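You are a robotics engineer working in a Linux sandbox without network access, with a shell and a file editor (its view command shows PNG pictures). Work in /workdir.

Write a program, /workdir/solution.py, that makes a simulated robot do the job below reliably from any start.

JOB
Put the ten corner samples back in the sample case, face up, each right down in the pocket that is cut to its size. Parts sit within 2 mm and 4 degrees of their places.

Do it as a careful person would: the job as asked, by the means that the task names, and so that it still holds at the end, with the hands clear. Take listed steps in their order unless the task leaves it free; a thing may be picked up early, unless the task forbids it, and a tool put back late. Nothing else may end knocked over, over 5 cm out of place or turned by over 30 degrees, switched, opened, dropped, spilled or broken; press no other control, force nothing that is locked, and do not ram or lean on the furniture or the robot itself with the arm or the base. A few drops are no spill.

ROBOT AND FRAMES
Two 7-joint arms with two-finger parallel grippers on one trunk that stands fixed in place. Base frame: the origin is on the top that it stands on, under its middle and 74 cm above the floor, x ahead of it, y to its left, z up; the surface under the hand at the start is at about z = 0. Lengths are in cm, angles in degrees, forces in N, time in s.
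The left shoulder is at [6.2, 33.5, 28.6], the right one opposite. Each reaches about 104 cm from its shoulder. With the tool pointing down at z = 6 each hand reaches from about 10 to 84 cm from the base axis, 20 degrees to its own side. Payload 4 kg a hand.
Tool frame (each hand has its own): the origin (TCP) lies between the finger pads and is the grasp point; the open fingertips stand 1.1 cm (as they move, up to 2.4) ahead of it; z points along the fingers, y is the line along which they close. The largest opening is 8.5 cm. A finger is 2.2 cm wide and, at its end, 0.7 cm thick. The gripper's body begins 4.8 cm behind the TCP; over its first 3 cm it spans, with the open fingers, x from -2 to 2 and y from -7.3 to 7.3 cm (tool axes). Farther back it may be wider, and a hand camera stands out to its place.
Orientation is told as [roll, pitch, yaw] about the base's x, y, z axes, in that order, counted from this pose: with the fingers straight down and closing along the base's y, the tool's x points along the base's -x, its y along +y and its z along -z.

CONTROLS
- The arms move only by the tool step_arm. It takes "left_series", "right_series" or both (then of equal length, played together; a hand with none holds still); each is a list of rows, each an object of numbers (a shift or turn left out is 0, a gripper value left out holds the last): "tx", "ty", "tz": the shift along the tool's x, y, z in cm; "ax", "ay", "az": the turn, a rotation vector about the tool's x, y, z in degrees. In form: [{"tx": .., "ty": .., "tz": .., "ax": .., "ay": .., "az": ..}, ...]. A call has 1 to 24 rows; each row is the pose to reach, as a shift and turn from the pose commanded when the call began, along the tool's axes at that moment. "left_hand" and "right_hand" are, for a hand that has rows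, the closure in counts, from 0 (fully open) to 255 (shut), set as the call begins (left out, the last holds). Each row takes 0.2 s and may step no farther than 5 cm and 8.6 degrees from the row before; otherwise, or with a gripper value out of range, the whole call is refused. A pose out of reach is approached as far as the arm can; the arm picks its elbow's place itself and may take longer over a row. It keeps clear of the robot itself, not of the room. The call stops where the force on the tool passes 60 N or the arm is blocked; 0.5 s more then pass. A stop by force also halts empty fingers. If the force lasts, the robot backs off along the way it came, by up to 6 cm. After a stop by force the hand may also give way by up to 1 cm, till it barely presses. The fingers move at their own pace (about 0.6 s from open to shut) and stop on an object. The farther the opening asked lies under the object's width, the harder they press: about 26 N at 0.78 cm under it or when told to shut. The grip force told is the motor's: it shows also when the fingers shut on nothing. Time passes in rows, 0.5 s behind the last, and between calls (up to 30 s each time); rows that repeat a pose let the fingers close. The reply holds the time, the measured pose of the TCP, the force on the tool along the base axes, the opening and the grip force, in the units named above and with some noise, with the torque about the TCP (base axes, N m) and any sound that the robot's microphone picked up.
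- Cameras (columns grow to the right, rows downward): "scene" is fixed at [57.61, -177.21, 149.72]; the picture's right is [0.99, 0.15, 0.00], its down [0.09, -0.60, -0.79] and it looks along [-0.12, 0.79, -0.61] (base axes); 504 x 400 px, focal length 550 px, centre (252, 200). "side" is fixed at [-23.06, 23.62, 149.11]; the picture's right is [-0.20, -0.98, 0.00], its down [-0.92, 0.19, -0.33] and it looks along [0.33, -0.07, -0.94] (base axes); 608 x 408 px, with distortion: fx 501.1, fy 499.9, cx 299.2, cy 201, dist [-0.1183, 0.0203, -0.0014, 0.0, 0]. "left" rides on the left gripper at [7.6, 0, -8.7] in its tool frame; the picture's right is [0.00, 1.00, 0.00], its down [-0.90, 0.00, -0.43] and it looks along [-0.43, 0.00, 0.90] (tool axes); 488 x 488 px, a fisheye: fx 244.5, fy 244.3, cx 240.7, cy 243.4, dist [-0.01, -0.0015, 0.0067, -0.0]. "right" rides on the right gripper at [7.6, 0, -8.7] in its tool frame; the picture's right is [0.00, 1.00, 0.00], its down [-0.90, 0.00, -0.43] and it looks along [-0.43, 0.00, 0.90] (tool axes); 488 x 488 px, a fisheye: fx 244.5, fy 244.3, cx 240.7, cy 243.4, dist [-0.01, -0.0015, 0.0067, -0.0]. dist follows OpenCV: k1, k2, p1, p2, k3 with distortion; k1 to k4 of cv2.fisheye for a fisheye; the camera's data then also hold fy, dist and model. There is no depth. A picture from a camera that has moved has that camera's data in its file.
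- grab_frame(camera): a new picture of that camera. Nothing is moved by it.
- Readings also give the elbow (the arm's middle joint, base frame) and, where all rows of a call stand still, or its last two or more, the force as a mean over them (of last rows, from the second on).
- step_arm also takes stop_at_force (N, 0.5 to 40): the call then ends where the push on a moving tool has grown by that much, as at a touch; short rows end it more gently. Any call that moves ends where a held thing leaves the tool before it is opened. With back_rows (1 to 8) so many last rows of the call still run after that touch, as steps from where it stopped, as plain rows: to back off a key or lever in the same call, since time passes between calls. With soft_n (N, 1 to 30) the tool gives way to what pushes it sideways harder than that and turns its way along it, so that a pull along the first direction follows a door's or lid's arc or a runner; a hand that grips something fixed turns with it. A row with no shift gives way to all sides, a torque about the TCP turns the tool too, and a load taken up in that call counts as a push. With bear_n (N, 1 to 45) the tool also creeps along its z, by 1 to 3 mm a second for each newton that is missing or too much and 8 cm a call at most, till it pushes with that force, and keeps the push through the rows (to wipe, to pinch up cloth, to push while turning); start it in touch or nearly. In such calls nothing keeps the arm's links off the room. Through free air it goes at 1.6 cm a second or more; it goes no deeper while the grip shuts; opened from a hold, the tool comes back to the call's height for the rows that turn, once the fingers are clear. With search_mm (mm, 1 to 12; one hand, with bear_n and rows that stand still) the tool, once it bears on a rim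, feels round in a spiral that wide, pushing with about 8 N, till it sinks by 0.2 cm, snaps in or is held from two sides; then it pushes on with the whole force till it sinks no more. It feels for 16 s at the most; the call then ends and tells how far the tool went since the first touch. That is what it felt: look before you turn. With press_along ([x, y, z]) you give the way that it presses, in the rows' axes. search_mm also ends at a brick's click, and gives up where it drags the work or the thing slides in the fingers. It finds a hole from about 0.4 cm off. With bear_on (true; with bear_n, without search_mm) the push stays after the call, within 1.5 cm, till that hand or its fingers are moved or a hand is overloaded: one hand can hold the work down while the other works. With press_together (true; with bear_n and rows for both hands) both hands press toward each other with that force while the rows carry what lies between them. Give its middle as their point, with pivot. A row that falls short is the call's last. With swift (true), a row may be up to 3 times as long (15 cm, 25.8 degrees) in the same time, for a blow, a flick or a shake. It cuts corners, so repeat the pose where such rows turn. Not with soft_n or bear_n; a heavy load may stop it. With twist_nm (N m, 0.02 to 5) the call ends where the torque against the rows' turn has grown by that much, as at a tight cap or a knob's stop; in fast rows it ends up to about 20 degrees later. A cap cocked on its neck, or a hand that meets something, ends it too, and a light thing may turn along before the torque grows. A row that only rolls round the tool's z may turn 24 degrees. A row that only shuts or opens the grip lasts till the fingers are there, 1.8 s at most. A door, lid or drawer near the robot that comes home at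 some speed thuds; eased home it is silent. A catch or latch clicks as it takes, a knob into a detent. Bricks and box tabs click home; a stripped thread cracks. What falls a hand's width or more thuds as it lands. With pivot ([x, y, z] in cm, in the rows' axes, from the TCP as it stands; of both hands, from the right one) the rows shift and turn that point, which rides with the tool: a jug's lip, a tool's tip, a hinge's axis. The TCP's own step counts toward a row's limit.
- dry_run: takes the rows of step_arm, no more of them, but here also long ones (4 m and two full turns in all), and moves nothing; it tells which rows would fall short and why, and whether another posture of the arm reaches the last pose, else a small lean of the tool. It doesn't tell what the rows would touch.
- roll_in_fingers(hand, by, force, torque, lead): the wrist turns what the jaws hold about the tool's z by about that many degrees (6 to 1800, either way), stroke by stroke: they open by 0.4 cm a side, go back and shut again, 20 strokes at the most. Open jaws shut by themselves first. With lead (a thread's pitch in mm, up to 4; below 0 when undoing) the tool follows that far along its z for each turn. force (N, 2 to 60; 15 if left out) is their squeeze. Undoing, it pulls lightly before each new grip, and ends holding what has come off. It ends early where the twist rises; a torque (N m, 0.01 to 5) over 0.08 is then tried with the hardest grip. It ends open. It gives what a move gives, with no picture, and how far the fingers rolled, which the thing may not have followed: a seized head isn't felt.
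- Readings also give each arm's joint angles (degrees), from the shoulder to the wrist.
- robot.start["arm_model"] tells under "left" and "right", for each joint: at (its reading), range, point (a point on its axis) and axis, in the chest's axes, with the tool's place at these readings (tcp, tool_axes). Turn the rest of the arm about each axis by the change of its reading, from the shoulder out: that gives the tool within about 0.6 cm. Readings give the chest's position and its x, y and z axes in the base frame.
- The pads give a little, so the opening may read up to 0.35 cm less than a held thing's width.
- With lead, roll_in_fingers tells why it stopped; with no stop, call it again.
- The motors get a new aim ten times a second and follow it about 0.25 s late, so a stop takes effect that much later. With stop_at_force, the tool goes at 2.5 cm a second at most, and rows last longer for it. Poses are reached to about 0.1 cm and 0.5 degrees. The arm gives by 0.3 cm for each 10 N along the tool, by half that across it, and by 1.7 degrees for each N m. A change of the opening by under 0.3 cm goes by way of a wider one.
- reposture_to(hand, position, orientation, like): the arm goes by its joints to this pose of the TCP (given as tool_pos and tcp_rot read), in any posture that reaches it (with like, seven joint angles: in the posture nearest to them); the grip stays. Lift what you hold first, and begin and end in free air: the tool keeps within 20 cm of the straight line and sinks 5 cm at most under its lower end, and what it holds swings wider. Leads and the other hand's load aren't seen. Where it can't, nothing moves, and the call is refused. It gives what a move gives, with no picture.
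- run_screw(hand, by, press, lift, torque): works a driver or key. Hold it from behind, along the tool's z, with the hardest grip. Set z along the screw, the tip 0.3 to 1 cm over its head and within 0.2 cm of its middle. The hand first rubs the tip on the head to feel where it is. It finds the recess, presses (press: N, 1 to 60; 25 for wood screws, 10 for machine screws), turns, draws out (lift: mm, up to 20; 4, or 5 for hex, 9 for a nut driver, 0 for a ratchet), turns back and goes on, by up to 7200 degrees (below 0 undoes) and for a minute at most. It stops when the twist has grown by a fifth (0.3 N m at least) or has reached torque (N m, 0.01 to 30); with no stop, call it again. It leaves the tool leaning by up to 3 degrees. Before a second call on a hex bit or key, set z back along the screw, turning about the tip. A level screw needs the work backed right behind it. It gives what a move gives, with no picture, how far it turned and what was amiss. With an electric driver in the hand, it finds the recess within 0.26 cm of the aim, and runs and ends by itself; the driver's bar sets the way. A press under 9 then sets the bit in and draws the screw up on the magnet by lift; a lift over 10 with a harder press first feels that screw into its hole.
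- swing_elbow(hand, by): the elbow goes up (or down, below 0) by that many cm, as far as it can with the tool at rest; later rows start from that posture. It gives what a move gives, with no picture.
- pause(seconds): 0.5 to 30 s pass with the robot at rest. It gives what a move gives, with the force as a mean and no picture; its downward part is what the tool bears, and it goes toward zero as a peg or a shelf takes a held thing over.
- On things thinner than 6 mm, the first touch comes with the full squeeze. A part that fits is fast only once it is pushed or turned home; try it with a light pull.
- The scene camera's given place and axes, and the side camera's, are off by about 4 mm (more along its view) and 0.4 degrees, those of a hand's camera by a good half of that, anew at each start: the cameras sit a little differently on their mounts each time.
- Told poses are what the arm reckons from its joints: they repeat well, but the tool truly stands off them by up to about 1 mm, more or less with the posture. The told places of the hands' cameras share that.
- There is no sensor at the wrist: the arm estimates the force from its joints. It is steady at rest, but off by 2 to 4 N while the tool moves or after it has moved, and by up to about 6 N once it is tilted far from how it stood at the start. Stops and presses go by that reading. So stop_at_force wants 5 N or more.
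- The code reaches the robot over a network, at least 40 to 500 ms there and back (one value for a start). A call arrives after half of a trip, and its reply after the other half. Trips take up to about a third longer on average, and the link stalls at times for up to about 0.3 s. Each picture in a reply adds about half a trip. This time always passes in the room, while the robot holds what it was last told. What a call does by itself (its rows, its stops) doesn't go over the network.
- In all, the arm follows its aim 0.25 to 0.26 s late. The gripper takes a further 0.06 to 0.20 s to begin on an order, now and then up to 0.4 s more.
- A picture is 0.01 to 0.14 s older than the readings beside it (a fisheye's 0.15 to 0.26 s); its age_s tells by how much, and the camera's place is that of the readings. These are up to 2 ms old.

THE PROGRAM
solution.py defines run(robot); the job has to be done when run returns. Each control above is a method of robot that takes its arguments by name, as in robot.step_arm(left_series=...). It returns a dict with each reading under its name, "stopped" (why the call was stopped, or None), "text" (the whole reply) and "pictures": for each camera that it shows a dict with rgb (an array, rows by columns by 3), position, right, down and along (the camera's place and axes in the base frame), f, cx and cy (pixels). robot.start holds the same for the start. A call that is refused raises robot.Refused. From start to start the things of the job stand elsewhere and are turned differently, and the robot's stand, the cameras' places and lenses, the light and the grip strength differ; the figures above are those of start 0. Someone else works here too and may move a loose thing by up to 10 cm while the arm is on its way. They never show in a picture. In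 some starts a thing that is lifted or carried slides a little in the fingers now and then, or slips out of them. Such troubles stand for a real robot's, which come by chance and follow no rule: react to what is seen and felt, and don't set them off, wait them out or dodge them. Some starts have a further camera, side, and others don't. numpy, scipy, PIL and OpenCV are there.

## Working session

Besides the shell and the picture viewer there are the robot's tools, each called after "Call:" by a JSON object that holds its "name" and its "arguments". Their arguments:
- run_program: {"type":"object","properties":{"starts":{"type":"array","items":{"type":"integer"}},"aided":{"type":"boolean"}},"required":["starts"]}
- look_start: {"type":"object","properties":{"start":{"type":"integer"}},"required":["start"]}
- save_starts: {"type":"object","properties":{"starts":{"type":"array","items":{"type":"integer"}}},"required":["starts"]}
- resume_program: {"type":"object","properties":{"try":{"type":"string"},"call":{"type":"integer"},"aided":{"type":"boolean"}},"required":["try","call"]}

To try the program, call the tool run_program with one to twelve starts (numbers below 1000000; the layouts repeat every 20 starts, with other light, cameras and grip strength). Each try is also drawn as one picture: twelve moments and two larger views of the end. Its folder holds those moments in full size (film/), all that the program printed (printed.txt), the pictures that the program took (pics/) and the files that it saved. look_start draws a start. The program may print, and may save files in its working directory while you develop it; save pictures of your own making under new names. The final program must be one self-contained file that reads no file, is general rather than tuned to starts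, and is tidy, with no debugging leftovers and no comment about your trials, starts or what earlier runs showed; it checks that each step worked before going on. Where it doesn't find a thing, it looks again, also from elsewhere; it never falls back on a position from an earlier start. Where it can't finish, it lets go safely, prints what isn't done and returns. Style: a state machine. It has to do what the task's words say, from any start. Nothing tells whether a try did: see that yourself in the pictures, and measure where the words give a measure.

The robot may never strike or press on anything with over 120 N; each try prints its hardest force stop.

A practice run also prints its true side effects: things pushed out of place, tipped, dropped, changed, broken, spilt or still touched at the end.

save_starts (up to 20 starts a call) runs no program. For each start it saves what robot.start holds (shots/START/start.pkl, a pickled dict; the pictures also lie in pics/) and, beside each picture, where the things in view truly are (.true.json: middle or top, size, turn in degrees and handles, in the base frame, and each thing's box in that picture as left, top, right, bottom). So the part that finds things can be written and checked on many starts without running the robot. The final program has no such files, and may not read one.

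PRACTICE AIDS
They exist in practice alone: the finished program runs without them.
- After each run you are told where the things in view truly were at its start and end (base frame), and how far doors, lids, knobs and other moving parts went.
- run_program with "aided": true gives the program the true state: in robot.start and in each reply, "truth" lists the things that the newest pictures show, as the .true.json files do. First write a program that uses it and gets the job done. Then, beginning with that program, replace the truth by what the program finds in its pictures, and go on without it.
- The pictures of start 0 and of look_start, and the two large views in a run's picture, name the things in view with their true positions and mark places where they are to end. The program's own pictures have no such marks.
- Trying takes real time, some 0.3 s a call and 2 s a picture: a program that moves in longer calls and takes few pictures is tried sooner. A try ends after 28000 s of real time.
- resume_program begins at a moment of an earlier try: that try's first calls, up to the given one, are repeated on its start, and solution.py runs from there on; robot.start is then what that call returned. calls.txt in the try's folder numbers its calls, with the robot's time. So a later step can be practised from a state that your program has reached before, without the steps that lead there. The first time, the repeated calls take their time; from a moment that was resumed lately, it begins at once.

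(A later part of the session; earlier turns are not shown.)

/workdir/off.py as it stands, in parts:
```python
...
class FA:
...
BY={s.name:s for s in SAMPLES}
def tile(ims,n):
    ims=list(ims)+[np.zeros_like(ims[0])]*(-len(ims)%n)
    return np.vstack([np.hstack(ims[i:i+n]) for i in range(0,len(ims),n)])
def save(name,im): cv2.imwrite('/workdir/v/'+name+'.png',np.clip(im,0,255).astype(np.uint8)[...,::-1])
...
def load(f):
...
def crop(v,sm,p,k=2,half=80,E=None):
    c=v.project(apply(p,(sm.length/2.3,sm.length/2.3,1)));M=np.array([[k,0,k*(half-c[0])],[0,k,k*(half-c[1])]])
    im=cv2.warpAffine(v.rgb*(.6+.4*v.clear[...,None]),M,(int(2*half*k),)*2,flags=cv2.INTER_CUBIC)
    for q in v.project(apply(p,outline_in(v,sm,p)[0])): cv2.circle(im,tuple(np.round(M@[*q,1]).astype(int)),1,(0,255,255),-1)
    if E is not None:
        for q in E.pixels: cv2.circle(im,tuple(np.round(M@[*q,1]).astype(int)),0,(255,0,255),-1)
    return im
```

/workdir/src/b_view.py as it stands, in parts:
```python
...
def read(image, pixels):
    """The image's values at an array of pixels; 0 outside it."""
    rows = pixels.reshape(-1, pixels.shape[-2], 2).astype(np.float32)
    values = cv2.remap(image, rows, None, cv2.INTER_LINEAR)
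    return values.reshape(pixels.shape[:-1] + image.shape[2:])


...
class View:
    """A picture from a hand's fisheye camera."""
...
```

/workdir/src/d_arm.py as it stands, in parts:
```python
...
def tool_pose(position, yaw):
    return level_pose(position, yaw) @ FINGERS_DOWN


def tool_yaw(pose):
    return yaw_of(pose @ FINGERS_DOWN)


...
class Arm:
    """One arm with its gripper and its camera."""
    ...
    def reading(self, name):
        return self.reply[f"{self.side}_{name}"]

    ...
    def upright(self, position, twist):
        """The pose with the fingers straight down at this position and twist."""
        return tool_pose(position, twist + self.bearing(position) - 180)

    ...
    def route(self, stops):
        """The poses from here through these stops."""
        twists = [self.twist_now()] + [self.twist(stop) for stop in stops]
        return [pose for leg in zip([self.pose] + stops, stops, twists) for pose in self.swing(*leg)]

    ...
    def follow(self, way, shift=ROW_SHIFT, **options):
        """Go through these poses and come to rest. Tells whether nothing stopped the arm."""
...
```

```bash
cd /workdir && ls -la --time-style=full-iso runs/007_start15/pics | sed -n '4p;$p'; grep "!!!\|  grip\|since\|CHECK\|  fit\|  meas" runs/007_start15/log.txt | awk '/CHECK/{c=1;next} /  fit/{if(c){print;c=0};next} {print}' | cut -c1-135 | grep -v "no way" | head -130
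```

```text
-rw-r--r-- 1 agent agent    264 1970-01-01 00:00:00.000000000 +0000 000_left.json
-rw-r--r-- 1 agent agent 331394 1970-01-01 00:00:00.000000000 +0000 999_right.png
 123.8   meas red [20, 21] 0.83 err [-0.18 -0.08  0.05 -0.01  1.04  0.  ]
 123.8   meas walnut [20, 21] 0.65 err [ 0.03  0.06 -0.14 -1.03  3.13  0.  ]
 123.8   meas black [20, 21] 0.76 err [-0.39 -0.64  0.59 -3.21  6.34  0.  ]
 123.8   grip cost 0.61 yaw 0 lean 12 open 2.5 [5.19 1.4  3.22] spot [27.47  7.66  0.9 ]
 167.1   meas red [24, 25] 0.84 err [-0.11 -0.03  0.06 -0.27  3.94  0.  ]
 167.1   meas black [24, 25] 0.58 err [-0.19 -0.06  0.4   1.85 10.56  0.  ]
 167.1   meas silver [24, 25] 0.67 err [-0.11 -0.33  0.26  0.96  7.32  8.  ]
 167.1   grip cost 0.01 yaw 0 lean 0 open 2.5 [4.7  1.4  3.04] spot [31.63 14.06  0.9 ]
 200.9   meas red [28, 29] 0.89 err [-0.12 -0.03  0.12  0.24  2.99  0.  ]
 200.9   meas black [28, 29] 0.73 err [-0.18 -0.12 -0.01  0.22  0.92  0.  ]
 200.9   meas silver [28, 29] 0.69 err [-0.1  -0.27  0.19  0.93  6.73  8.  ]
 200.9   grip cost 0.01 yaw 0 lean 0 open 2.5 [4.7  1.4  3.04] spot [31.63 14.06  0.9 ]
 234.0   meas red [32, 33] 0.92 err [-0.15 -0.11  0.09 -0.14  2.38  0.  ]
 234.0   meas black [32, 33] 0.74 err [-0.15 -0.12 -0.02 -0.16  0.38  0.  ]
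 234.0   meas silver [32, 33] 0.77 err [-0.12 -0.31  0.2   0.46  7.57  8.  ]
 234.0   grip cost 0.01 yaw 0 lean 0 open 2.5 [4.7  1.4  3.04] spot [31.63 14.06  0.9 ]
 266.6   meas red [36, 37] 0.81 err [-0.17 -0.08  0.08 -0.21  1.87  0.  ]
 266.6   meas black [36, 37] 0.74 err [-0.17 -0.1   0.   -0.04  0.37  0.  ]
 266.6   meas silver [36, 37] 0.70 err [-0.13 -0.36  0.25  0.45  7.67  8.  ]
 266.6   grip cost 0.01 yaw 0 lean 0 open 2.5 [4.7  1.4  3.04] spot [31.63 14.06  0.9 ]
 299.9   meas red [40, 41] 0.91 err [-0.17 -0.09  0.08  0.42  2.21  0.  ]
 299.9   meas black [40, 41] 0.73 err [-0.14 -0.1  -0.02 -0.15  0.42  0.  ]
 299.9   meas silver [40, 41] 0.72 err [-0.11 -0.3   0.2   0.65  7.38  8.  ]
 299.9   grip cost 0.01 yaw 0 lean 0 open 2.5 [4.7  1.4  3.04] spot [31.63 14.06  0.9 ]
 332.9   meas red [44, 45] 0.84 err [-0.19 -0.09  0.12  0.29  2.45  0.  ]
 332.9   meas black [44, 45] 0.74 err [-0.17 -0.1   0.    0.1   0.91  0.  ]
 332.9   meas silver [44, 45] 0.72 err [-0.11 -0.31  0.22  0.57  7.88  8.  ]
 332.9   grip cost 0.01 yaw 0 lean 0 open 2.5 [4.7  1.4  3.04] spot [31.63 14.06  0.9 ]
 367.6   meas red [48, 49] 0.84 err [-0.18 -0.03  0.04 -0.4   1.44  0.  ]
 367.6   meas black [48, 49] 0.72 err [-0.15 -0.08 -0.02  0.07  0.51  0.  ]
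 367.6   meas silver [48, 49] 0.77 err [-0.16 -0.29  0.18  0.56  7.55  8.  ]
 367.6   grip cost 0.01 yaw 0 lean 0 open 2.5 [4.7  1.4  3.04] spot [31.63 14.06  0.9 ]
 400.6   meas red [52, 53] 0.86 err [-0.1  -0.07  0.02 -0.46  1.5   0.  ]
 400.6   meas black [52, 53] 0.74 err [-0.14 -0.09 -0.05  0.1   0.69  0.  ]
 400.6   meas silver [52, 53] 0.69 err [ 0.25  0.07  0.51  6.62 15.14  8.  ]
 400.6   grip cost 0.01 yaw 0 lean 0 open 2.5 [4.7  1.4  3.04] spot [31.63 14.06  0.9 ]
 433.2   meas red [56, 57] 0.91 err [-0.13 -0.08  0.1   0.14  2.29  0.  ]
 433.2   meas black [56, 57] 0.71 err [-0.15 -0.12 -0.01  0.15  0.46  0.  ]
 433.2   meas silver [56, 57] 0.71 err [-0.11 -0.32  0.2   0.42  7.46  8.  ]
 433.2   grip cost 0.01 yaw 0 lean 0 open 2.5 [4.7  1.4  3.04] spot [31.63 14.06  0.9 ]
 466.3   meas red [60, 61] 0.86 err [-0.17 -0.07  0.05  0.15  1.75  0.  ]
 466.3   meas black [60, 61] 0.75 err [-0.14 -0.1  -0.03 -0.02  0.8   0.  ]
 466.3   meas silver [60, 61] 0.72 err [-0.12 -0.3   0.17  0.52  7.35  8.  ]
 466.3   grip cost 0.01 yaw 0 lean 0 open 2.5 [4.7  1.4  3.04] spot [31.63 14.06  0.9 ]
 499.7   meas red [64, 65] 0.86 err [-0.18 -0.08  0.07  0.03  1.78  0.  ]
 499.7   meas black [64, 65] 0.70 err [-0.17 -0.1  -0.02  0.05  0.61  0.  ]
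 499.7   meas silver [64, 65] 0.71 err [-0.09 -0.33  0.24  0.66  7.24  8.  ]
 499.7   grip cost 0.01 yaw 0 lean 0 open 2.5 [4.7  1.4  3.04] spot [31.63 14.06  0.9 ]
 532.8   meas red [68, 69] 0.85 err [-0.19 -0.06  0.04 -0.14  1.44  0.  ]
 532.8   meas black [68, 69] 0.70 err [-0.15 -0.1  -0.03  0.13  0.5   0.  ]
 532.8   meas silver [68, 69] 0.74 err [-0.12 -0.29  0.2   0.8   6.89  8.  ]
 532.8   grip cost 0.01 yaw 0 lean 0 open 2.5 [4.7  1.4  3.04] spot [31.63 14.06  0.9 ]
 565.6   meas red [72, 73] 0.86 err [-0.18 -0.09  0.03 -0.28  1.54  0.  ]
 565.6   meas black [72, 73] 0.70 err [-0.15 -0.09 -0.04  0.27  0.69  0.  ]
 565.6   meas silver [72, 73] 0.70 err [-0.12 -0.26  0.21  1.24  6.66  8.  ]
 565.6   grip cost 0.01 yaw 0 lean 0 open 2.5 [4.7  1.4  3.04] spot [31.63 14.06  0.9 ]
 598.2   meas red [76, 77] 0.83 err [-0.18 -0.03  0.05  0.37  1.63  0.  ]
 598.2   meas black [76, 77] 0.71 err [-0.17 -0.11 -0.01  0.03  0.62  0.  ]
 598.2   meas silver [76, 77] 0.72 err [-0.11 -0.32  0.25  1.08  6.92  8.  ]
 598.2   grip cost 0.01 yaw 0 lean 0 open 2.5 [4.7  1.4  3.04] spot [31.63 14.06  0.9 ]
 630.9   meas red [80, 81] 0.86 err [-0.16 -0.11  0.04 -0.1   1.7   0.  ]
 630.9   meas black [80, 81] 0.76 err [-0.15 -0.1  -0.02  0.12  0.67  0.  ]
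 630.9   meas silver [80, 81] 0.72 err [-0.13 -0.31  0.19  0.63  7.49  8.  ]
 630.9   grip cost 0.01 yaw 0 lean 0 open 2.5 [4.7  1.4  3.04] spot [31.63 14.06  0.9 ]
 665.8   meas gilt [84, 85] 1.00 err [-0.01 -0.04 -0.1  -0.12  0.32  0.  ]
 665.8   grip cost 0.01 yaw 0 lean 0 open 2.5 [4.9  1.5  3.03] spot None
 708.9   fit gilt [90, 91] 0.76 err [-0.04  0.06 -0.   -0.32  2.52  3.  ] chg [-0.49 -0.07  0.32] [ 0.18  2.52 -0.07]
 708.9 !!! Setback the gilt sample is not right down in its pocket
 718.6   meas gilt [92, 93] 0.87 err [-0.04  0.03  0.02 -0.1   2.9   3.  ]
 718.6   meas gilt [92, 93] 0.87 err [-0.05  0.03  0.02 -0.09  2.94  3.  ]
 718.6   grip cost 0.01 yaw 0 lean 0 open 2.5 [4.9  1.5  3.03] spot None
 753.4   fit gilt [98, 99] 0.74 err [-0.04 -0.01  0.   -0.41  2.37  3.  ] chg [-0.5  -0.02  0.34] [ 0.63  2.31 -0.21]
 753.4 !!! Setback the gilt sample is not right down in its pocket
 763.3   meas gilt [100, 101] 0.77 err [-0.05 -0.05  0.01 -0.17  3.09  3.  ]
 763.3   meas gilt [100, 101] 0.77 err [-0.05 -0.05  0.   -0.2   3.09  3.  ]
 763.3   grip cost 0.01 yaw 0 lean 0 open 2.5 [4.9  1.5  3.03] spot None
 797.9     the right tool went since the first touch [0.33, 0.14, -0.27]
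 805.9   fit gilt [106, 107] 0.70 err [ 0.   -0.    0.02  0.14  3.08  4.  ] chg [-1.01  0.03  0.37] [0.12 3.09 0.31]
 805.9 !!! Setback the gilt sample is not right down in its pocket
 815.4   meas gilt [108, 109] 0.64 err [ 0.01 -0.01  0.01  0.45  3.03  4.  ]
 815.4   meas gilt [108, 109] 0.67 err [ 0.01 -0.02  0.04  0.52  3.01  4.  ]
 815.4   grip cost 0.01 yaw 0 lean 0 open 2.5 [4.9  1.5  3.03] spot None
 850.5   fit gilt [114, 115] 0.72 err [-0.07  0.04  0.04 -0.49  2.65  3.  ] chg [-0.56 -0.03  0.37] [ 0.17  2.66 -0.3 ]
 850.5 !!! Setback the gilt sample is not right down in its pocket
 860.3   meas gilt [116, 117] 0.80 err [-0.04  0.01  0.03 -0.32  3.15  3.  ]
 860.3   meas gilt [116, 117] 0.78 err [-0.04  0.01  0.03 -0.33  3.14  3.  ]
 860.3   grip cost 0.01 yaw 0 lean 0 open 2.5 [4.9  1.5  3.03] spot None
 896.9     the right tool went since the first touch [-0.23, -0.26, -0.23]
 905.4   fit gilt [122, 123] 0.81 err [-0.06  0.04  0.   -0.2   1.23  0.  ] chg [ 0.04 -0.05  0.03] [ 0.75 -0.96 -0.02]
 912.3   meas white [124, 125] 0.90 err [-0.02  0.02  0.03 -0.61  1.43  0.  ]
 912.3   meas blue [124, 125] 0.55 err [ -0.26   0.4    1.15 -79.04  22.95   0.  ]
 925.5   meas white [126, 127] 0.94 err [-0.01  0.01 -0.02 -0.67  0.65  0.  ]
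 925.5   meas blue [126, 127] 0.66 err [-0.05 -0.12 -0.41 -1.3   7.44  0.  ]
 938.7   meas white [128, 129] 0.94 err [-0.02  0.    0.   -0.67  0.41  0.  ]
 938.7   meas blue [128, 129] 0.61 err [-0.03 -0.11 -0.32 -0.64  5.8   0.  ]
 952.0   meas white [130, 131] 0.88 err [-0.    0.01  0.08 -0.71  1.43  0.  ]
 952.0   meas blue [130, 131] 0.61 err [-0.07 -0.01 -0.4  -0.26 10.91  0.  ]
 965.6   meas white [132, 133] 0.95 err [-0.04  0.01  0.04 -0.67  0.75  0.  ]
 965.6   meas blue [132, 133] 0.61 err [-0.05 -0.11 -0.37 -0.97  7.06  0.  ]
 978.9   meas white [134, 135] 0.90 err [-0.03  0.02  0.   -0.63  0.56  0.  ]
 978.9   meas blue [134, 135] 0.66 err [-0.11 -0.05 -0.42 -1.03  9.86  0.  ]
 991.5   meas white [136, 137] 0.89 err [-0.03 -0.01  0.01 -0.59  1.26  0.  ]
 991.5   meas blue [136, 137] 0.64 err [-0.12 -0.07 -0.45 -1.09 10.8   0.  ]
1004.8   meas white [138, 139] 0.93 err [-0.02 -0.01 -0.01 -0.65  0.54  0.  ]
1004.8   meas blue [138, 139] 0.64 err [-0.05 -0.09 -0.36 -0.52  7.43  0.  ]
1024.4   meas walnut [140, 141] 0.85 err [-0.16 -0.09 -0.01  0.08  0.7   0.  ]
1024.4   meas black [140, 141] 0.53 err [-0.16 -0.15  0.05  0.06  3.9   0.  ]
1024.4   grip cost 0.01 yaw 0 lean 0 open 2.5 [4.55 1.32 3.05] spot None
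1065.5     the left tool went since the first touch [-0.14, 0.18, -0.57]
1073.5   fit walnut [146, 147] 0.83 err [-0.21 -0.13  0.01  0.47  0.63  0.  ] chg [-0.04 -0.26  0.12] [-0.24  0.63  0.45]
1086.4   meas blue [148, 149] 0.97 err [-0.   -0.09 -0.15 -0.29  0.56  0.  ]
1086.4   meas oak [148, 149] 0.74 err [ 0.06 -0.09  0.4   2.93  8.32  0.  ]
1099.7   meas blue [150, 151] 0.89 err [-0.03 -0.04 -0.17 -0.33  2.24  0.  ]
1099.7   meas oak [150, 151] 0.85 err [0.01 0.02 0.22 1.17 4.58 0.  ]
1113.0   meas blue [152, 153] 0.97 err [ 0.01 -0.05 -0.15 -0.32  0.83  0.  ]
1113.0   meas oak [152, 153] 0.73 err [0.08 0.01 0.33 1.08 4.8  0.  ]
1126.4   meas blue [154, 155] 0.98 err [ 0.   -0.1  -0.11 -0.28  0.65  0.  ]
1126.4   meas oak [154, 155] 0.79 err [ 0.05 -0.05  0.23  1.26  4.42  0.  ]
1139.5   meas blue [156, 157] 0.97 err [ 0.01 -0.07 -0.13 -0.3   0.64  0.  ]
1139.5   meas oak [156, 157] 0.69 err [ 0.14 -0.07  0.26  2.4   5.4   0.  ]
1152.5   meas blue [158, 159] 0.98 err [-0.01 -0.09 -0.15 -0.22  0.79  0.  ]
1152.5   meas oak [158, 159] 0.86 err [-0.14 -0.    0.25  0.74  7.93  0.  ]
1165.6   meas blue [160, 161] 0.92 err [ 0.03 -0.1  -0.16 -0.36  0.97  0.  ]
1165.6   meas oak [160, 161] 0.75 err [ 0.21 -0.2  -1.01  4.36 17.32  0.  ]
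1178.8   meas blue [162, 163] 0.97 err [-0.01 -0.09 -0.12 -0.26  0.66  0.  ]
1178.8   meas oak [162, 163] 0.81 err [ 0.06 -0.03  0.32  1.17  5.2   0.  ]
1195.3   meas black [164, 165] 0.76 err [ 0.   -0.02 -0.02 -0.18  0.68  0.  ]
1195.3   grip cost 0.01 yaw 0 lean 0 open 2.5 [4.2  1.15 3.06] spot None
1229.8   fit black [170, 171] 0.66 err [-0.08 -0.04  0.23 -0.1   6.07  4.  ] chg [-0.71  0.06  0.48] [ 4.46  4.14 -0.06]
1229.8 !!! Setback the black sample is not right down in its pocket
```

```bash
cd /workdir && awk '($1>665 && $1<702) || ($1>1040 && $1<1067)|| ($1>1205 && $1<1224)' runs/007_start15/log.txt | grep -v "dry" | cut -c1-175; grep " cal " runs/007_start15/log.txt
```

```text
 665.8    step 6 [ 32.6 -46.6  10. ] off 0.06 0.43 F [-2.2, -0.6, 0.5] w 8.5 [-66  30 -51 129  38  38  63]
 665.8   meas gilt [84, 85] 1.00 err [-0.01 -0.04 -0.1  -0.12  0.32  0.  ]
 665.8 PLAN gilt right
 665.8   grip cost 0.01 yaw 0 lean 0 open 2.5 [4.9  1.5  3.03] spot None
 665.8 PICK gilt right
 672.5    step 24 [ 31.8 -43.9   8.7] off 0.05 0.24 F [-1.4, -1.0, -0.2] w 8.5 [-26  20  -3 134   2  25 -70]
 674.8    step 8 [ 31.7 -43.4   8.3] off 0.11 0.26 F [-1.7, -0.8, 0.3] w 8.5 [ -15   21   10  135  -10   25 -102]
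 674.8   fit gilt [84, 85, 86] 0.96 err [-0.01 -0.04 -0.07 -0.08  0.88  0.  ] chg [ 0.   -0.    0.01] [ 0.32 -0.47  0.05]
 674.8   fit gilt [86] 0.87 err [-0.01 -0.05 -0.05 -0.02  1.06  0.  ] chg [ 0.   -0.01  0.01] [ 0.11 -0.14  0.06]
 676.4    step 1 right_hand=92 [ 31.7 -43.3   8.3] off 0.08 0.50 F [-2.1, -0.3, -0.6] w 5.39 [ -15   20   10  136  -10   25 -103]
 677.5    step 2 [ 31.6 -43.3   6.2] off 0.07 0.35 F [-1.9, -1.6, 0.4] w 5.39 [ -17   25    8  136  -12   20 -100]
 679.5    step 7 stop_at_force=8 [ 31.7 -43.3   3.9] off 0.04 0.35 F [-0.8, -1.0, 0.1] w 5.39 [-19  29   6 137 -14  15 -98]
 679.5   fit gilt [84, 85, 86, 87] 0.95 err [-0.   -0.03 -0.06 -0.07  1.    0.  ] chg [ 0.01 -0.    0.01] [ 0.2  -0.    0.02]
 679.5   fit gilt [87] 0.94 err [ 0.02 -0.01 -0.09 -0.05  0.87  0.  ] chg [ 0.03 -0.   -0.02] [0.01 0.19 0.01]
 681.7    step 1 right_hand=255 [ 31.7 -43.3   3.9] off 0.01 0.36 F [-0.7, -2.7, 0.3] w 3.01 [-19  29   5 138 -14  14 -98]
 683.6    step 6 [ 31.7 -43.3   8.3] off 0.09 0.08 F [-0.3, 0.2, -0.5] w 3.01 [ -13   21   12  136  -10   24 -102]
 683.6 CARRY gilt right
 689.0    step 24 [ 37.2 -14.8   8.1] off 0.15 0.15 F [-1.2, -1.4, -0.6] w 3.01 [  6  33 -33 120  30  36 -29]
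 690.5    step 4 [ 37.6 -12.5   8.2] off 0.11 0.33 F [-1.6, -1.8, -0.7] w 3.01 [  6  35 -38 116  34  40 -20]
 690.5   fit gilt [88] 0.96 err [ 0.05 -0.15 -0.16 -0.42  1.3   1.  ] chg [-0.1   0.12  0.12] [ 0.26 -1.01  0.23]
 690.5   case 88 [ 37.43 -18.     0.01] -0.20 149
 690.5   case 88 [ 37.41 -18.     0.  ] -0.26 48
 690.5 INSERT gilt right
 692.5    step 5 [40.5 -7.2  8.4] off 0.11 0.30 F [-2.9, -0.6, -1.1] w 3.01 in seat [ 0.05 -0.06  3.38] [0.24 0.14 0.12]
 694.1    step 5 stop_at_force=8 [40.6 -7.2  6.4] off 0.09 0.27 F [-0.8, -0.3, 1.2] w 3.01 in seat [0.03 0.   1.43] [0.24 0.04 0.12]
 694.1   fit gilt [89] 0.68 err [-0.27 -0.45 -0.13 -0.14  2.33  2.  ] chg [-0.43  0.11 -0.01] [-0.05 -2.29  0.21]
 695.5    step 2 [40.9 -6.9  6. ] off 0.03 0.64 F [-1.8, -0.6, 0.0] w 3.01 in seat [ 0.   -0.06  0.9 ] [-0.56 -0.25  0.18]
 696.5    step 2 [40.9 -6.9  6. ] off 0.07 0.46 F [-3.3, -0.8, -0.6] w 3.01 in seat [-0.07  0.05  0.93] [ 0.34  0.25 -0.17]
 697.6    step 2 [40.9 -6.9  5.9] off 0.03 0.51 F [-2.4, -0.6, -0.8] w 3.01 in seat [ 0.01 -0.05  0.89] [-0.46  0.05 -0.23]
 698.6    step 2 [40.9 -7.   5.9] off 0.02 0.39 F [-1.8, 0.0, -0.2] w 3.01 in seat [0.01 0.04 0.9 ] [ 0.34 -0.15  0.13]
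 701.1    STOP stopped in row 9 (right hand): the force on the tool changed by as much as was asked; the 
 701.1    step 11 stop_at_force=6 [41.  -7.   5.1] off 0.69 0.20 F [-1.6, -1.2, 1.0] w 3.01 in seat [-0.03  0.08  0.09] [0.14 0.05 0.14]
1041.9    step 6 [40.1  7.4  8.4] off 0.09 0.18 F [-1.1, 0.7, 0.1] w 2.62 [ 51  34  20 108 -17  41 -66]
1041.9 CARRY walnut left
1044.5    step 10 [ 37.8 -18.7   8.2] off 0.08 0.35 F [-1.0, -0.2, 0.0] w 2.62 [ 68  53  22  67 -19  63 -91]
1044.5   fit walnut [144] 1.00 err [-0.15 -0.07  0.05 -0.21  2.97  2.  ] chg [ 0.08 -0.04 -0.04] [-0.01 -3.13  0.02]
1044.5   case 144 [ 37.31 -18.14  -0.04] -0.17 204
1044.5   case 144 [ 37.52 -18.38  -0.08] 0.02 37
1044.5 INSERT walnut left
1046.5    step 5 [ 40.8 -13.8   8.2] off 0.06 0.54 F [-0.9, -0.6, -1.3] w 2.62 in seat [-0.03  0.01  3.29] [ 0.01 -0.31 -0.44]
1048.1    step 5 stop_at_force=8 [ 40.7 -13.8   6.3] off 0.07 0.24 F [-1.1, -0.8, 0.9] w 2.62 in seat [ 0.05 -0.03  1.47] [0.21 0.09 0.05]
1048.1   fit walnut [145] 0.68 err [-0.2  -0.08  0.04  0.07  0.31  1.  ] chg [ 0.   -0.   -0.04] [-0.06  0.12  0.02]
1049.5    step 2 [ 40.7 -13.8   5.8] off 0.04 0.34 F [-1.0, 0.1, 0.4] w 2.62 in seat [ 0.03 -0.01  0.92] [-0.33  0.01  0.08]
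1050.5    step 2 [ 40.8 -13.8   5.7] off 0.06 0.34 F [-1.4, 0.5, 0.2] w 2.62 in seat [-0.07  0.03  0.92] [0.27 0.21 0.05]
1051.6    step 2 [ 40.7 -13.8   5.7] off 0.02 0.30 F [-1.0, -0.8, -0.3] w 2.62 in seat [0.02 0.02 0.89] [ 0.07 -0.29  0.06]
1052.6    step 2 [ 40.7 -13.8   5.7] off 0.04 0.44 F [-1.5, -0.7, 0.4] w 2.62 in seat [0.   0.   0.86] [-0.43  0.01  0.08]
1054.4    STOP stopped in row 6 (left hand): the force on the tool changed by as much as was asked; the c
1054.4    step 11 stop_at_force=6 [ 40.7 -13.8   5.5] off 1.27 0.07 F [-0.3, -0.7, 1.9] w 2.62 in seat [0.   0.01 0.67] [-0.03  0.01  0.06]
1065.5    STOP stopped in row 3 (left hand): it sank and bears again, or is held from two sides; the comm
1065.5     the left tool went since the first touch [-0.14, 0.18, -0.57]
1065.5    step 3 bear_n=8 search_mm=3 [ 40.6 -13.6   4.9] off 0.63 1.24 F [-1.0, 0.4, 0.4] w 2.69 in seat [-0.07 -0.3   0.08] [-0.93  0.4   0.81]
1066.5    step 1 left_hand=158 [ 40.6 -13.6   4.9] off 0.02 0.00 F [-0.7, -0.6, 0.3] w 3.25 [ 66  54  22  74 -18  57 -88]
1205.7    step 1 right_hand=255 [36.  16.8  4. ] off 0.03 0.00 F [-0.8, -1.1, 1.7] w 2.27 [ 35  64 -52  74  52  66  43]
1207.5    step 6 [36.2 16.8  8.4] off 0.09 0.28 F [-1.3, -1.0, -0.6] w 2.27 [ 35  61 -54  72  48  70  46]
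1207.5 CARRY black right
1211.3    step 16 [ 37.7 -25.    8.1] off 0.14 0.20 F [-1.3, -0.6, -0.8] w 2.27 [-15  31 -38 126  34  34  -3]
1211.3   fit black [168] 0.72 err [-0.01 -0.04 -0.01  0.27  1.43  1.  ] chg [-0.09  0.03  0.01] [ 0.13  1.47 -0.08]
1211.3   case 168 [ 37.48 -18.06  -0.01] -0.15 217
1211.3   case 168 [ 37.48 -18.05  -0.01] -0.20 49
1211.3 INSERT black right
1213.4    step 5 [ 41.  -18.7   8.3] off 0.08 0.14 F [-2.7, -2.6, 0.7] w 2.27 in seat [-0.04 -0.04  3.36] [-0.04  0.1   0.09]
1215.0    step 5 stop_at_force=8 [ 41.  -18.8   6.4] off 0.09 0.41 F [-1.7, -2.5, 0.1] w 2.27 in seat [-0.01  0.01  1.41] [-0.04  0.   -0.41]
1215.0   fit black [169] 0.67 err [-0.55 -0.5  -0.09  0.22  2.76  0.  ] chg [-0.71  0.01  0.07] [ 0.12 -2.75  0.07]
1216.3    step 2 [ 41.4 -18.4   6. ] off 0.05 0.39 F [-1.6, -0.8, 0.1] w 2.27 in seat [0.   0.03 0.92] [-0.13  0.16  0.33]
1217.4    step 2 [ 41.4 -18.4   6. ] off 0.05 0.26 F [-1.7, -0.9, 0.4] w 2.27 in seat [0.02 0.04 0.9 ] [-0.13  0.16 -0.17]
1218.4    step 2 [ 41.4 -18.3   6. ] off 0.10 0.44 F [-1.3, -2.1, 0.1] w 2.27 in seat [ 0.02 -0.04  0.98] [ 0.37 -0.14 -0.18]
1219.4    step 2 [ 41.4 -18.4   6. ] off 0.03 0.58 F [-1.2, -1.7, 0.4] w 2.27 in seat [-0.   -0.03  0.87] [-0.33 -0.34  0.34]
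1221.7    STOP stopped in row 8 (right hand): the force on the tool changed by as much as was asked; the 
1221.7    step 11 stop_at_force=6 [ 41.5 -18.4   5.2] off 0.75 0.57 F [-1.3, -0.9, 0.8] w 2.27 in seat [-0.1   0.08  0.15] [0.07 0.46 0.32]
1222.8    step 1 right_hand=168 [ 41.5 -18.4   5.2] off 0.05 0.76 F [-1.1, -0.4, 1.8] w 2.9 [ -2  38 -34 118  38  33 -14]
  44.2   cal [ 37.3  -18.08] -0.08 leaflet [ 54.76 -17.97] [64.5, -18.0, 13.3] [-0.12  0.03 -0.1   0.06 -0.05 -0.23] [ 0.39 -0.07  0.1   0.1   0.14 -0.05]
```

```bash
cd /workdir && cat >> off.py <<'EOF'

class Run:
    def __init__(s,d):
        s.d=d if d.startswith('runs') else 'runs/'+d; s.S=pickle.load(open(s.d+'/meta.pkl','rb'))
        F=[f for f in glob.glob(s.d+'/pics/*.png') if not os.path.basename(f).startswith('000_')]
        s.F=sorted(F,key=lambda f:int(os.path.basename(f).split('_')[0]))
    def view(s,i,arm=None):
        m=s.S[i];a=arm or FA()
        if arm is None: a.mount=[x for x in s.S if x['side']==m['side']][-1]['mount']
        a.pose=m['pose'];a.opening=m['width'];assert m['side'] in s.F[i]
        v=View(dict(m['pic'],rgb=cv2.imread(s.F[i])[...,::-1]),a,m['board']);v.no=i;return v
EOF
cat > t10.py <<'EOF'
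exec(open('off.py').read())
r=Run('007_start15');print(len(r.S),len(r.F));ims=[]
for i in (88,89,144,145,168,169):
    m=r.S[i];v=r.view(i);ims.append(crop(v,BY[m['name']],m['pose']@m['held'],1.6,150))
save('a',tile(ims,3))
EOF
python t10.py
```

```text
262 262
```

View /workdir/v/a.png

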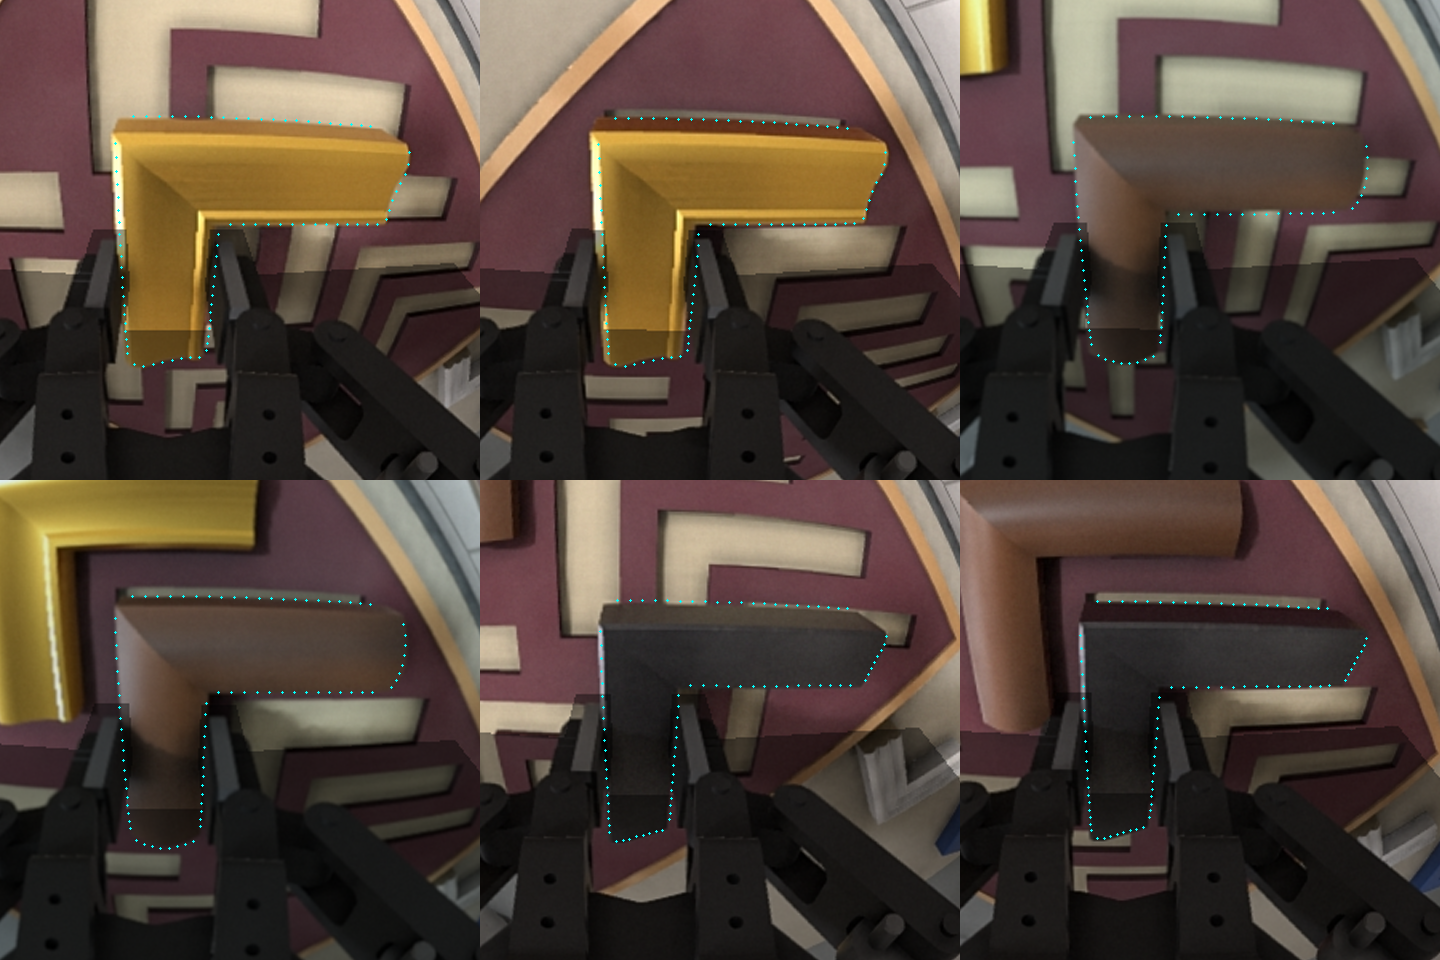

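```bash
cd /workdir && cat > exp1.py <<'EOF'
def run(robot):
    L=open('log.txt','w')
    a=Arm(robot,'right');b=Arm(robot,'left')
    def say(t,a=a): print(t,a.reading('tool_pos'),a.reading('tcp_rot'),a.reading('joint angles'),a.reply['clock'],file=L)
    for x in (b,a):
        p=x.upright(np.array([36,x.sign*46,24.]),x.sign*-90)
        x.reply=robot.reposture_to(hand=x.side,position=p[:3,3].tolist(),orientation=[0,0,float(tool_yaw(p))],like=[-22,10,0,110,0,60,90]); say('rep',x); print(x.reply['text'],file=L)
    g=tool_pose((35,-5,9),-135)
    a.follow(a.route([g])); say('go')
    def st(rows,**k): a.reply=robot.step_arm(right_series=rows,**k)
    for i in range(4): st([{}]); say('still')
    for i in range(14): st([dict(tx=.02)]); say('tx')
    for i in range(14): st([dict(tx=-.02)]); say('-tx')
    for i in range(10): st([dict(az=.1)]); say('az')
    for i in range(10): st([dict(az=-.1)]); say('-az')
    for i in range(10): st([dict(ay=.1)]); say('ay')
    for i in range(10): st([dict(ay=-.1)]); say('-ay')
    for i in range(12): st([dict(tz=.1)]); say('tz')
    for i in range(6): st([dict(tz=-1.)]);st([dict(tz=.15*k) for k in range(1,8)],stop_at_force=6); say('updown')
    for i in range(3): a.reply=robot.pause(seconds=1); say('pause')
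    for i in range(3): st([{}]*8); say('still8')
    p=robot.grab_frame(camera='right')['pictures']['right'];print({k:v for k,v in p.items() if k!='rgb'},file=L)
    L.close()
EOF
cat src/a_base.py src/d_arm.py exp1.py > solution.py
```

```text
(no output)
```

Call:
{"name": "run_program", "arguments": {"starts": [15], "aided": true}}

```text
start 15: the program ran to its end; ended at 110 s after 106 calls; force stops 0; side effects: none; picture: runs/008_start15/film.png
truly, at the start (base frame, cm): gilt corner sample middle [29.3, -41.5, 2.0], turned 45.0 degrees; walnut corner sample middle [42.5, 5.5, 1.9], turned -135.0 degrees; black corner sample middle [38.5, 19.0, 2.0], turned -45.0 degrees; oak corner sample middle [35.6, -57.5, 1.8], turned 108.0 degrees; silver corner sample middle [18.6, 17.9, 1.4], turned -89.0 degrees; red corner sample middle [29.3, 5.7, 1.9], turned -135.0 degrees; white corner sample middle [45.9, -40.9, 1.8], turned -14.0 degrees; blue corner sample middle [49.5, -55.0, 1.8], turned -45.0 degrees; green corner sample middle [53.1, 21.2, 2.0], turned -38.0 degrees; cherry corner sample middle [10.8, -49.7, 1.1], turned -57.0 degrees; sample case leaflet middle [64.5, -18.0, 13.3], turned -90.0 degrees; sample case middle [37.5, -18.0, 1.8], turned -90.0 degrees; cream work board middle [37.5, -18.0, 0.5], turned -90.0 degrees
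truly, at the end (base frame, cm): gilt corner sample middle [29.3, -41.5, 2.0], turned 45.0 degrees; walnut corner sample middle [42.5, 5.5, 1.9], turned -135.0 degrees; black corner sample middle [38.5, 19.0, 2.0], turned -45.0 degrees; oak corner sample middle [35.6, -57.5, 1.8], turned 108.0 degrees; silver corner sample middle [18.6, 17.9, 1.4], turned -89.0 degrees; red corner sample middle [29.3, 5.7, 1.9], turned -135.0 degrees; white corner sample middle [45.9, -40.9, 1.8], turned -14.0 degrees; blue corner sample middle [49.5, -55.0, 1.8], turned -45.0 degrees; green corner sample middle [53.1, 21.2, 2.0], turned -38.0 degrees; cherry corner sample middle [10.8, -49.7, 1.1], turned -57.0 degrees; sample case middle [37.5, -18.0, 1.8], turned -90.0 degrees; cream work board middle [37.5, -18.0, 0.5], turned -90.0 degrees; sketchbook middle [27.0, 73.0, 14.7], turned -2.0 degrees; sample case leaflet middle [64.5, -18.0, 13.3], turned -90.0 degrees; screw press platen middle [57.0, 76.0, 23.4], slid to 0.0 (shut 0.0, open 6.0)
truly, parts that move: screw press platen slides from 0 (shut) to 60 (open) mm: 0 at the start, 0 to 0 on the way, 0 at the end
```

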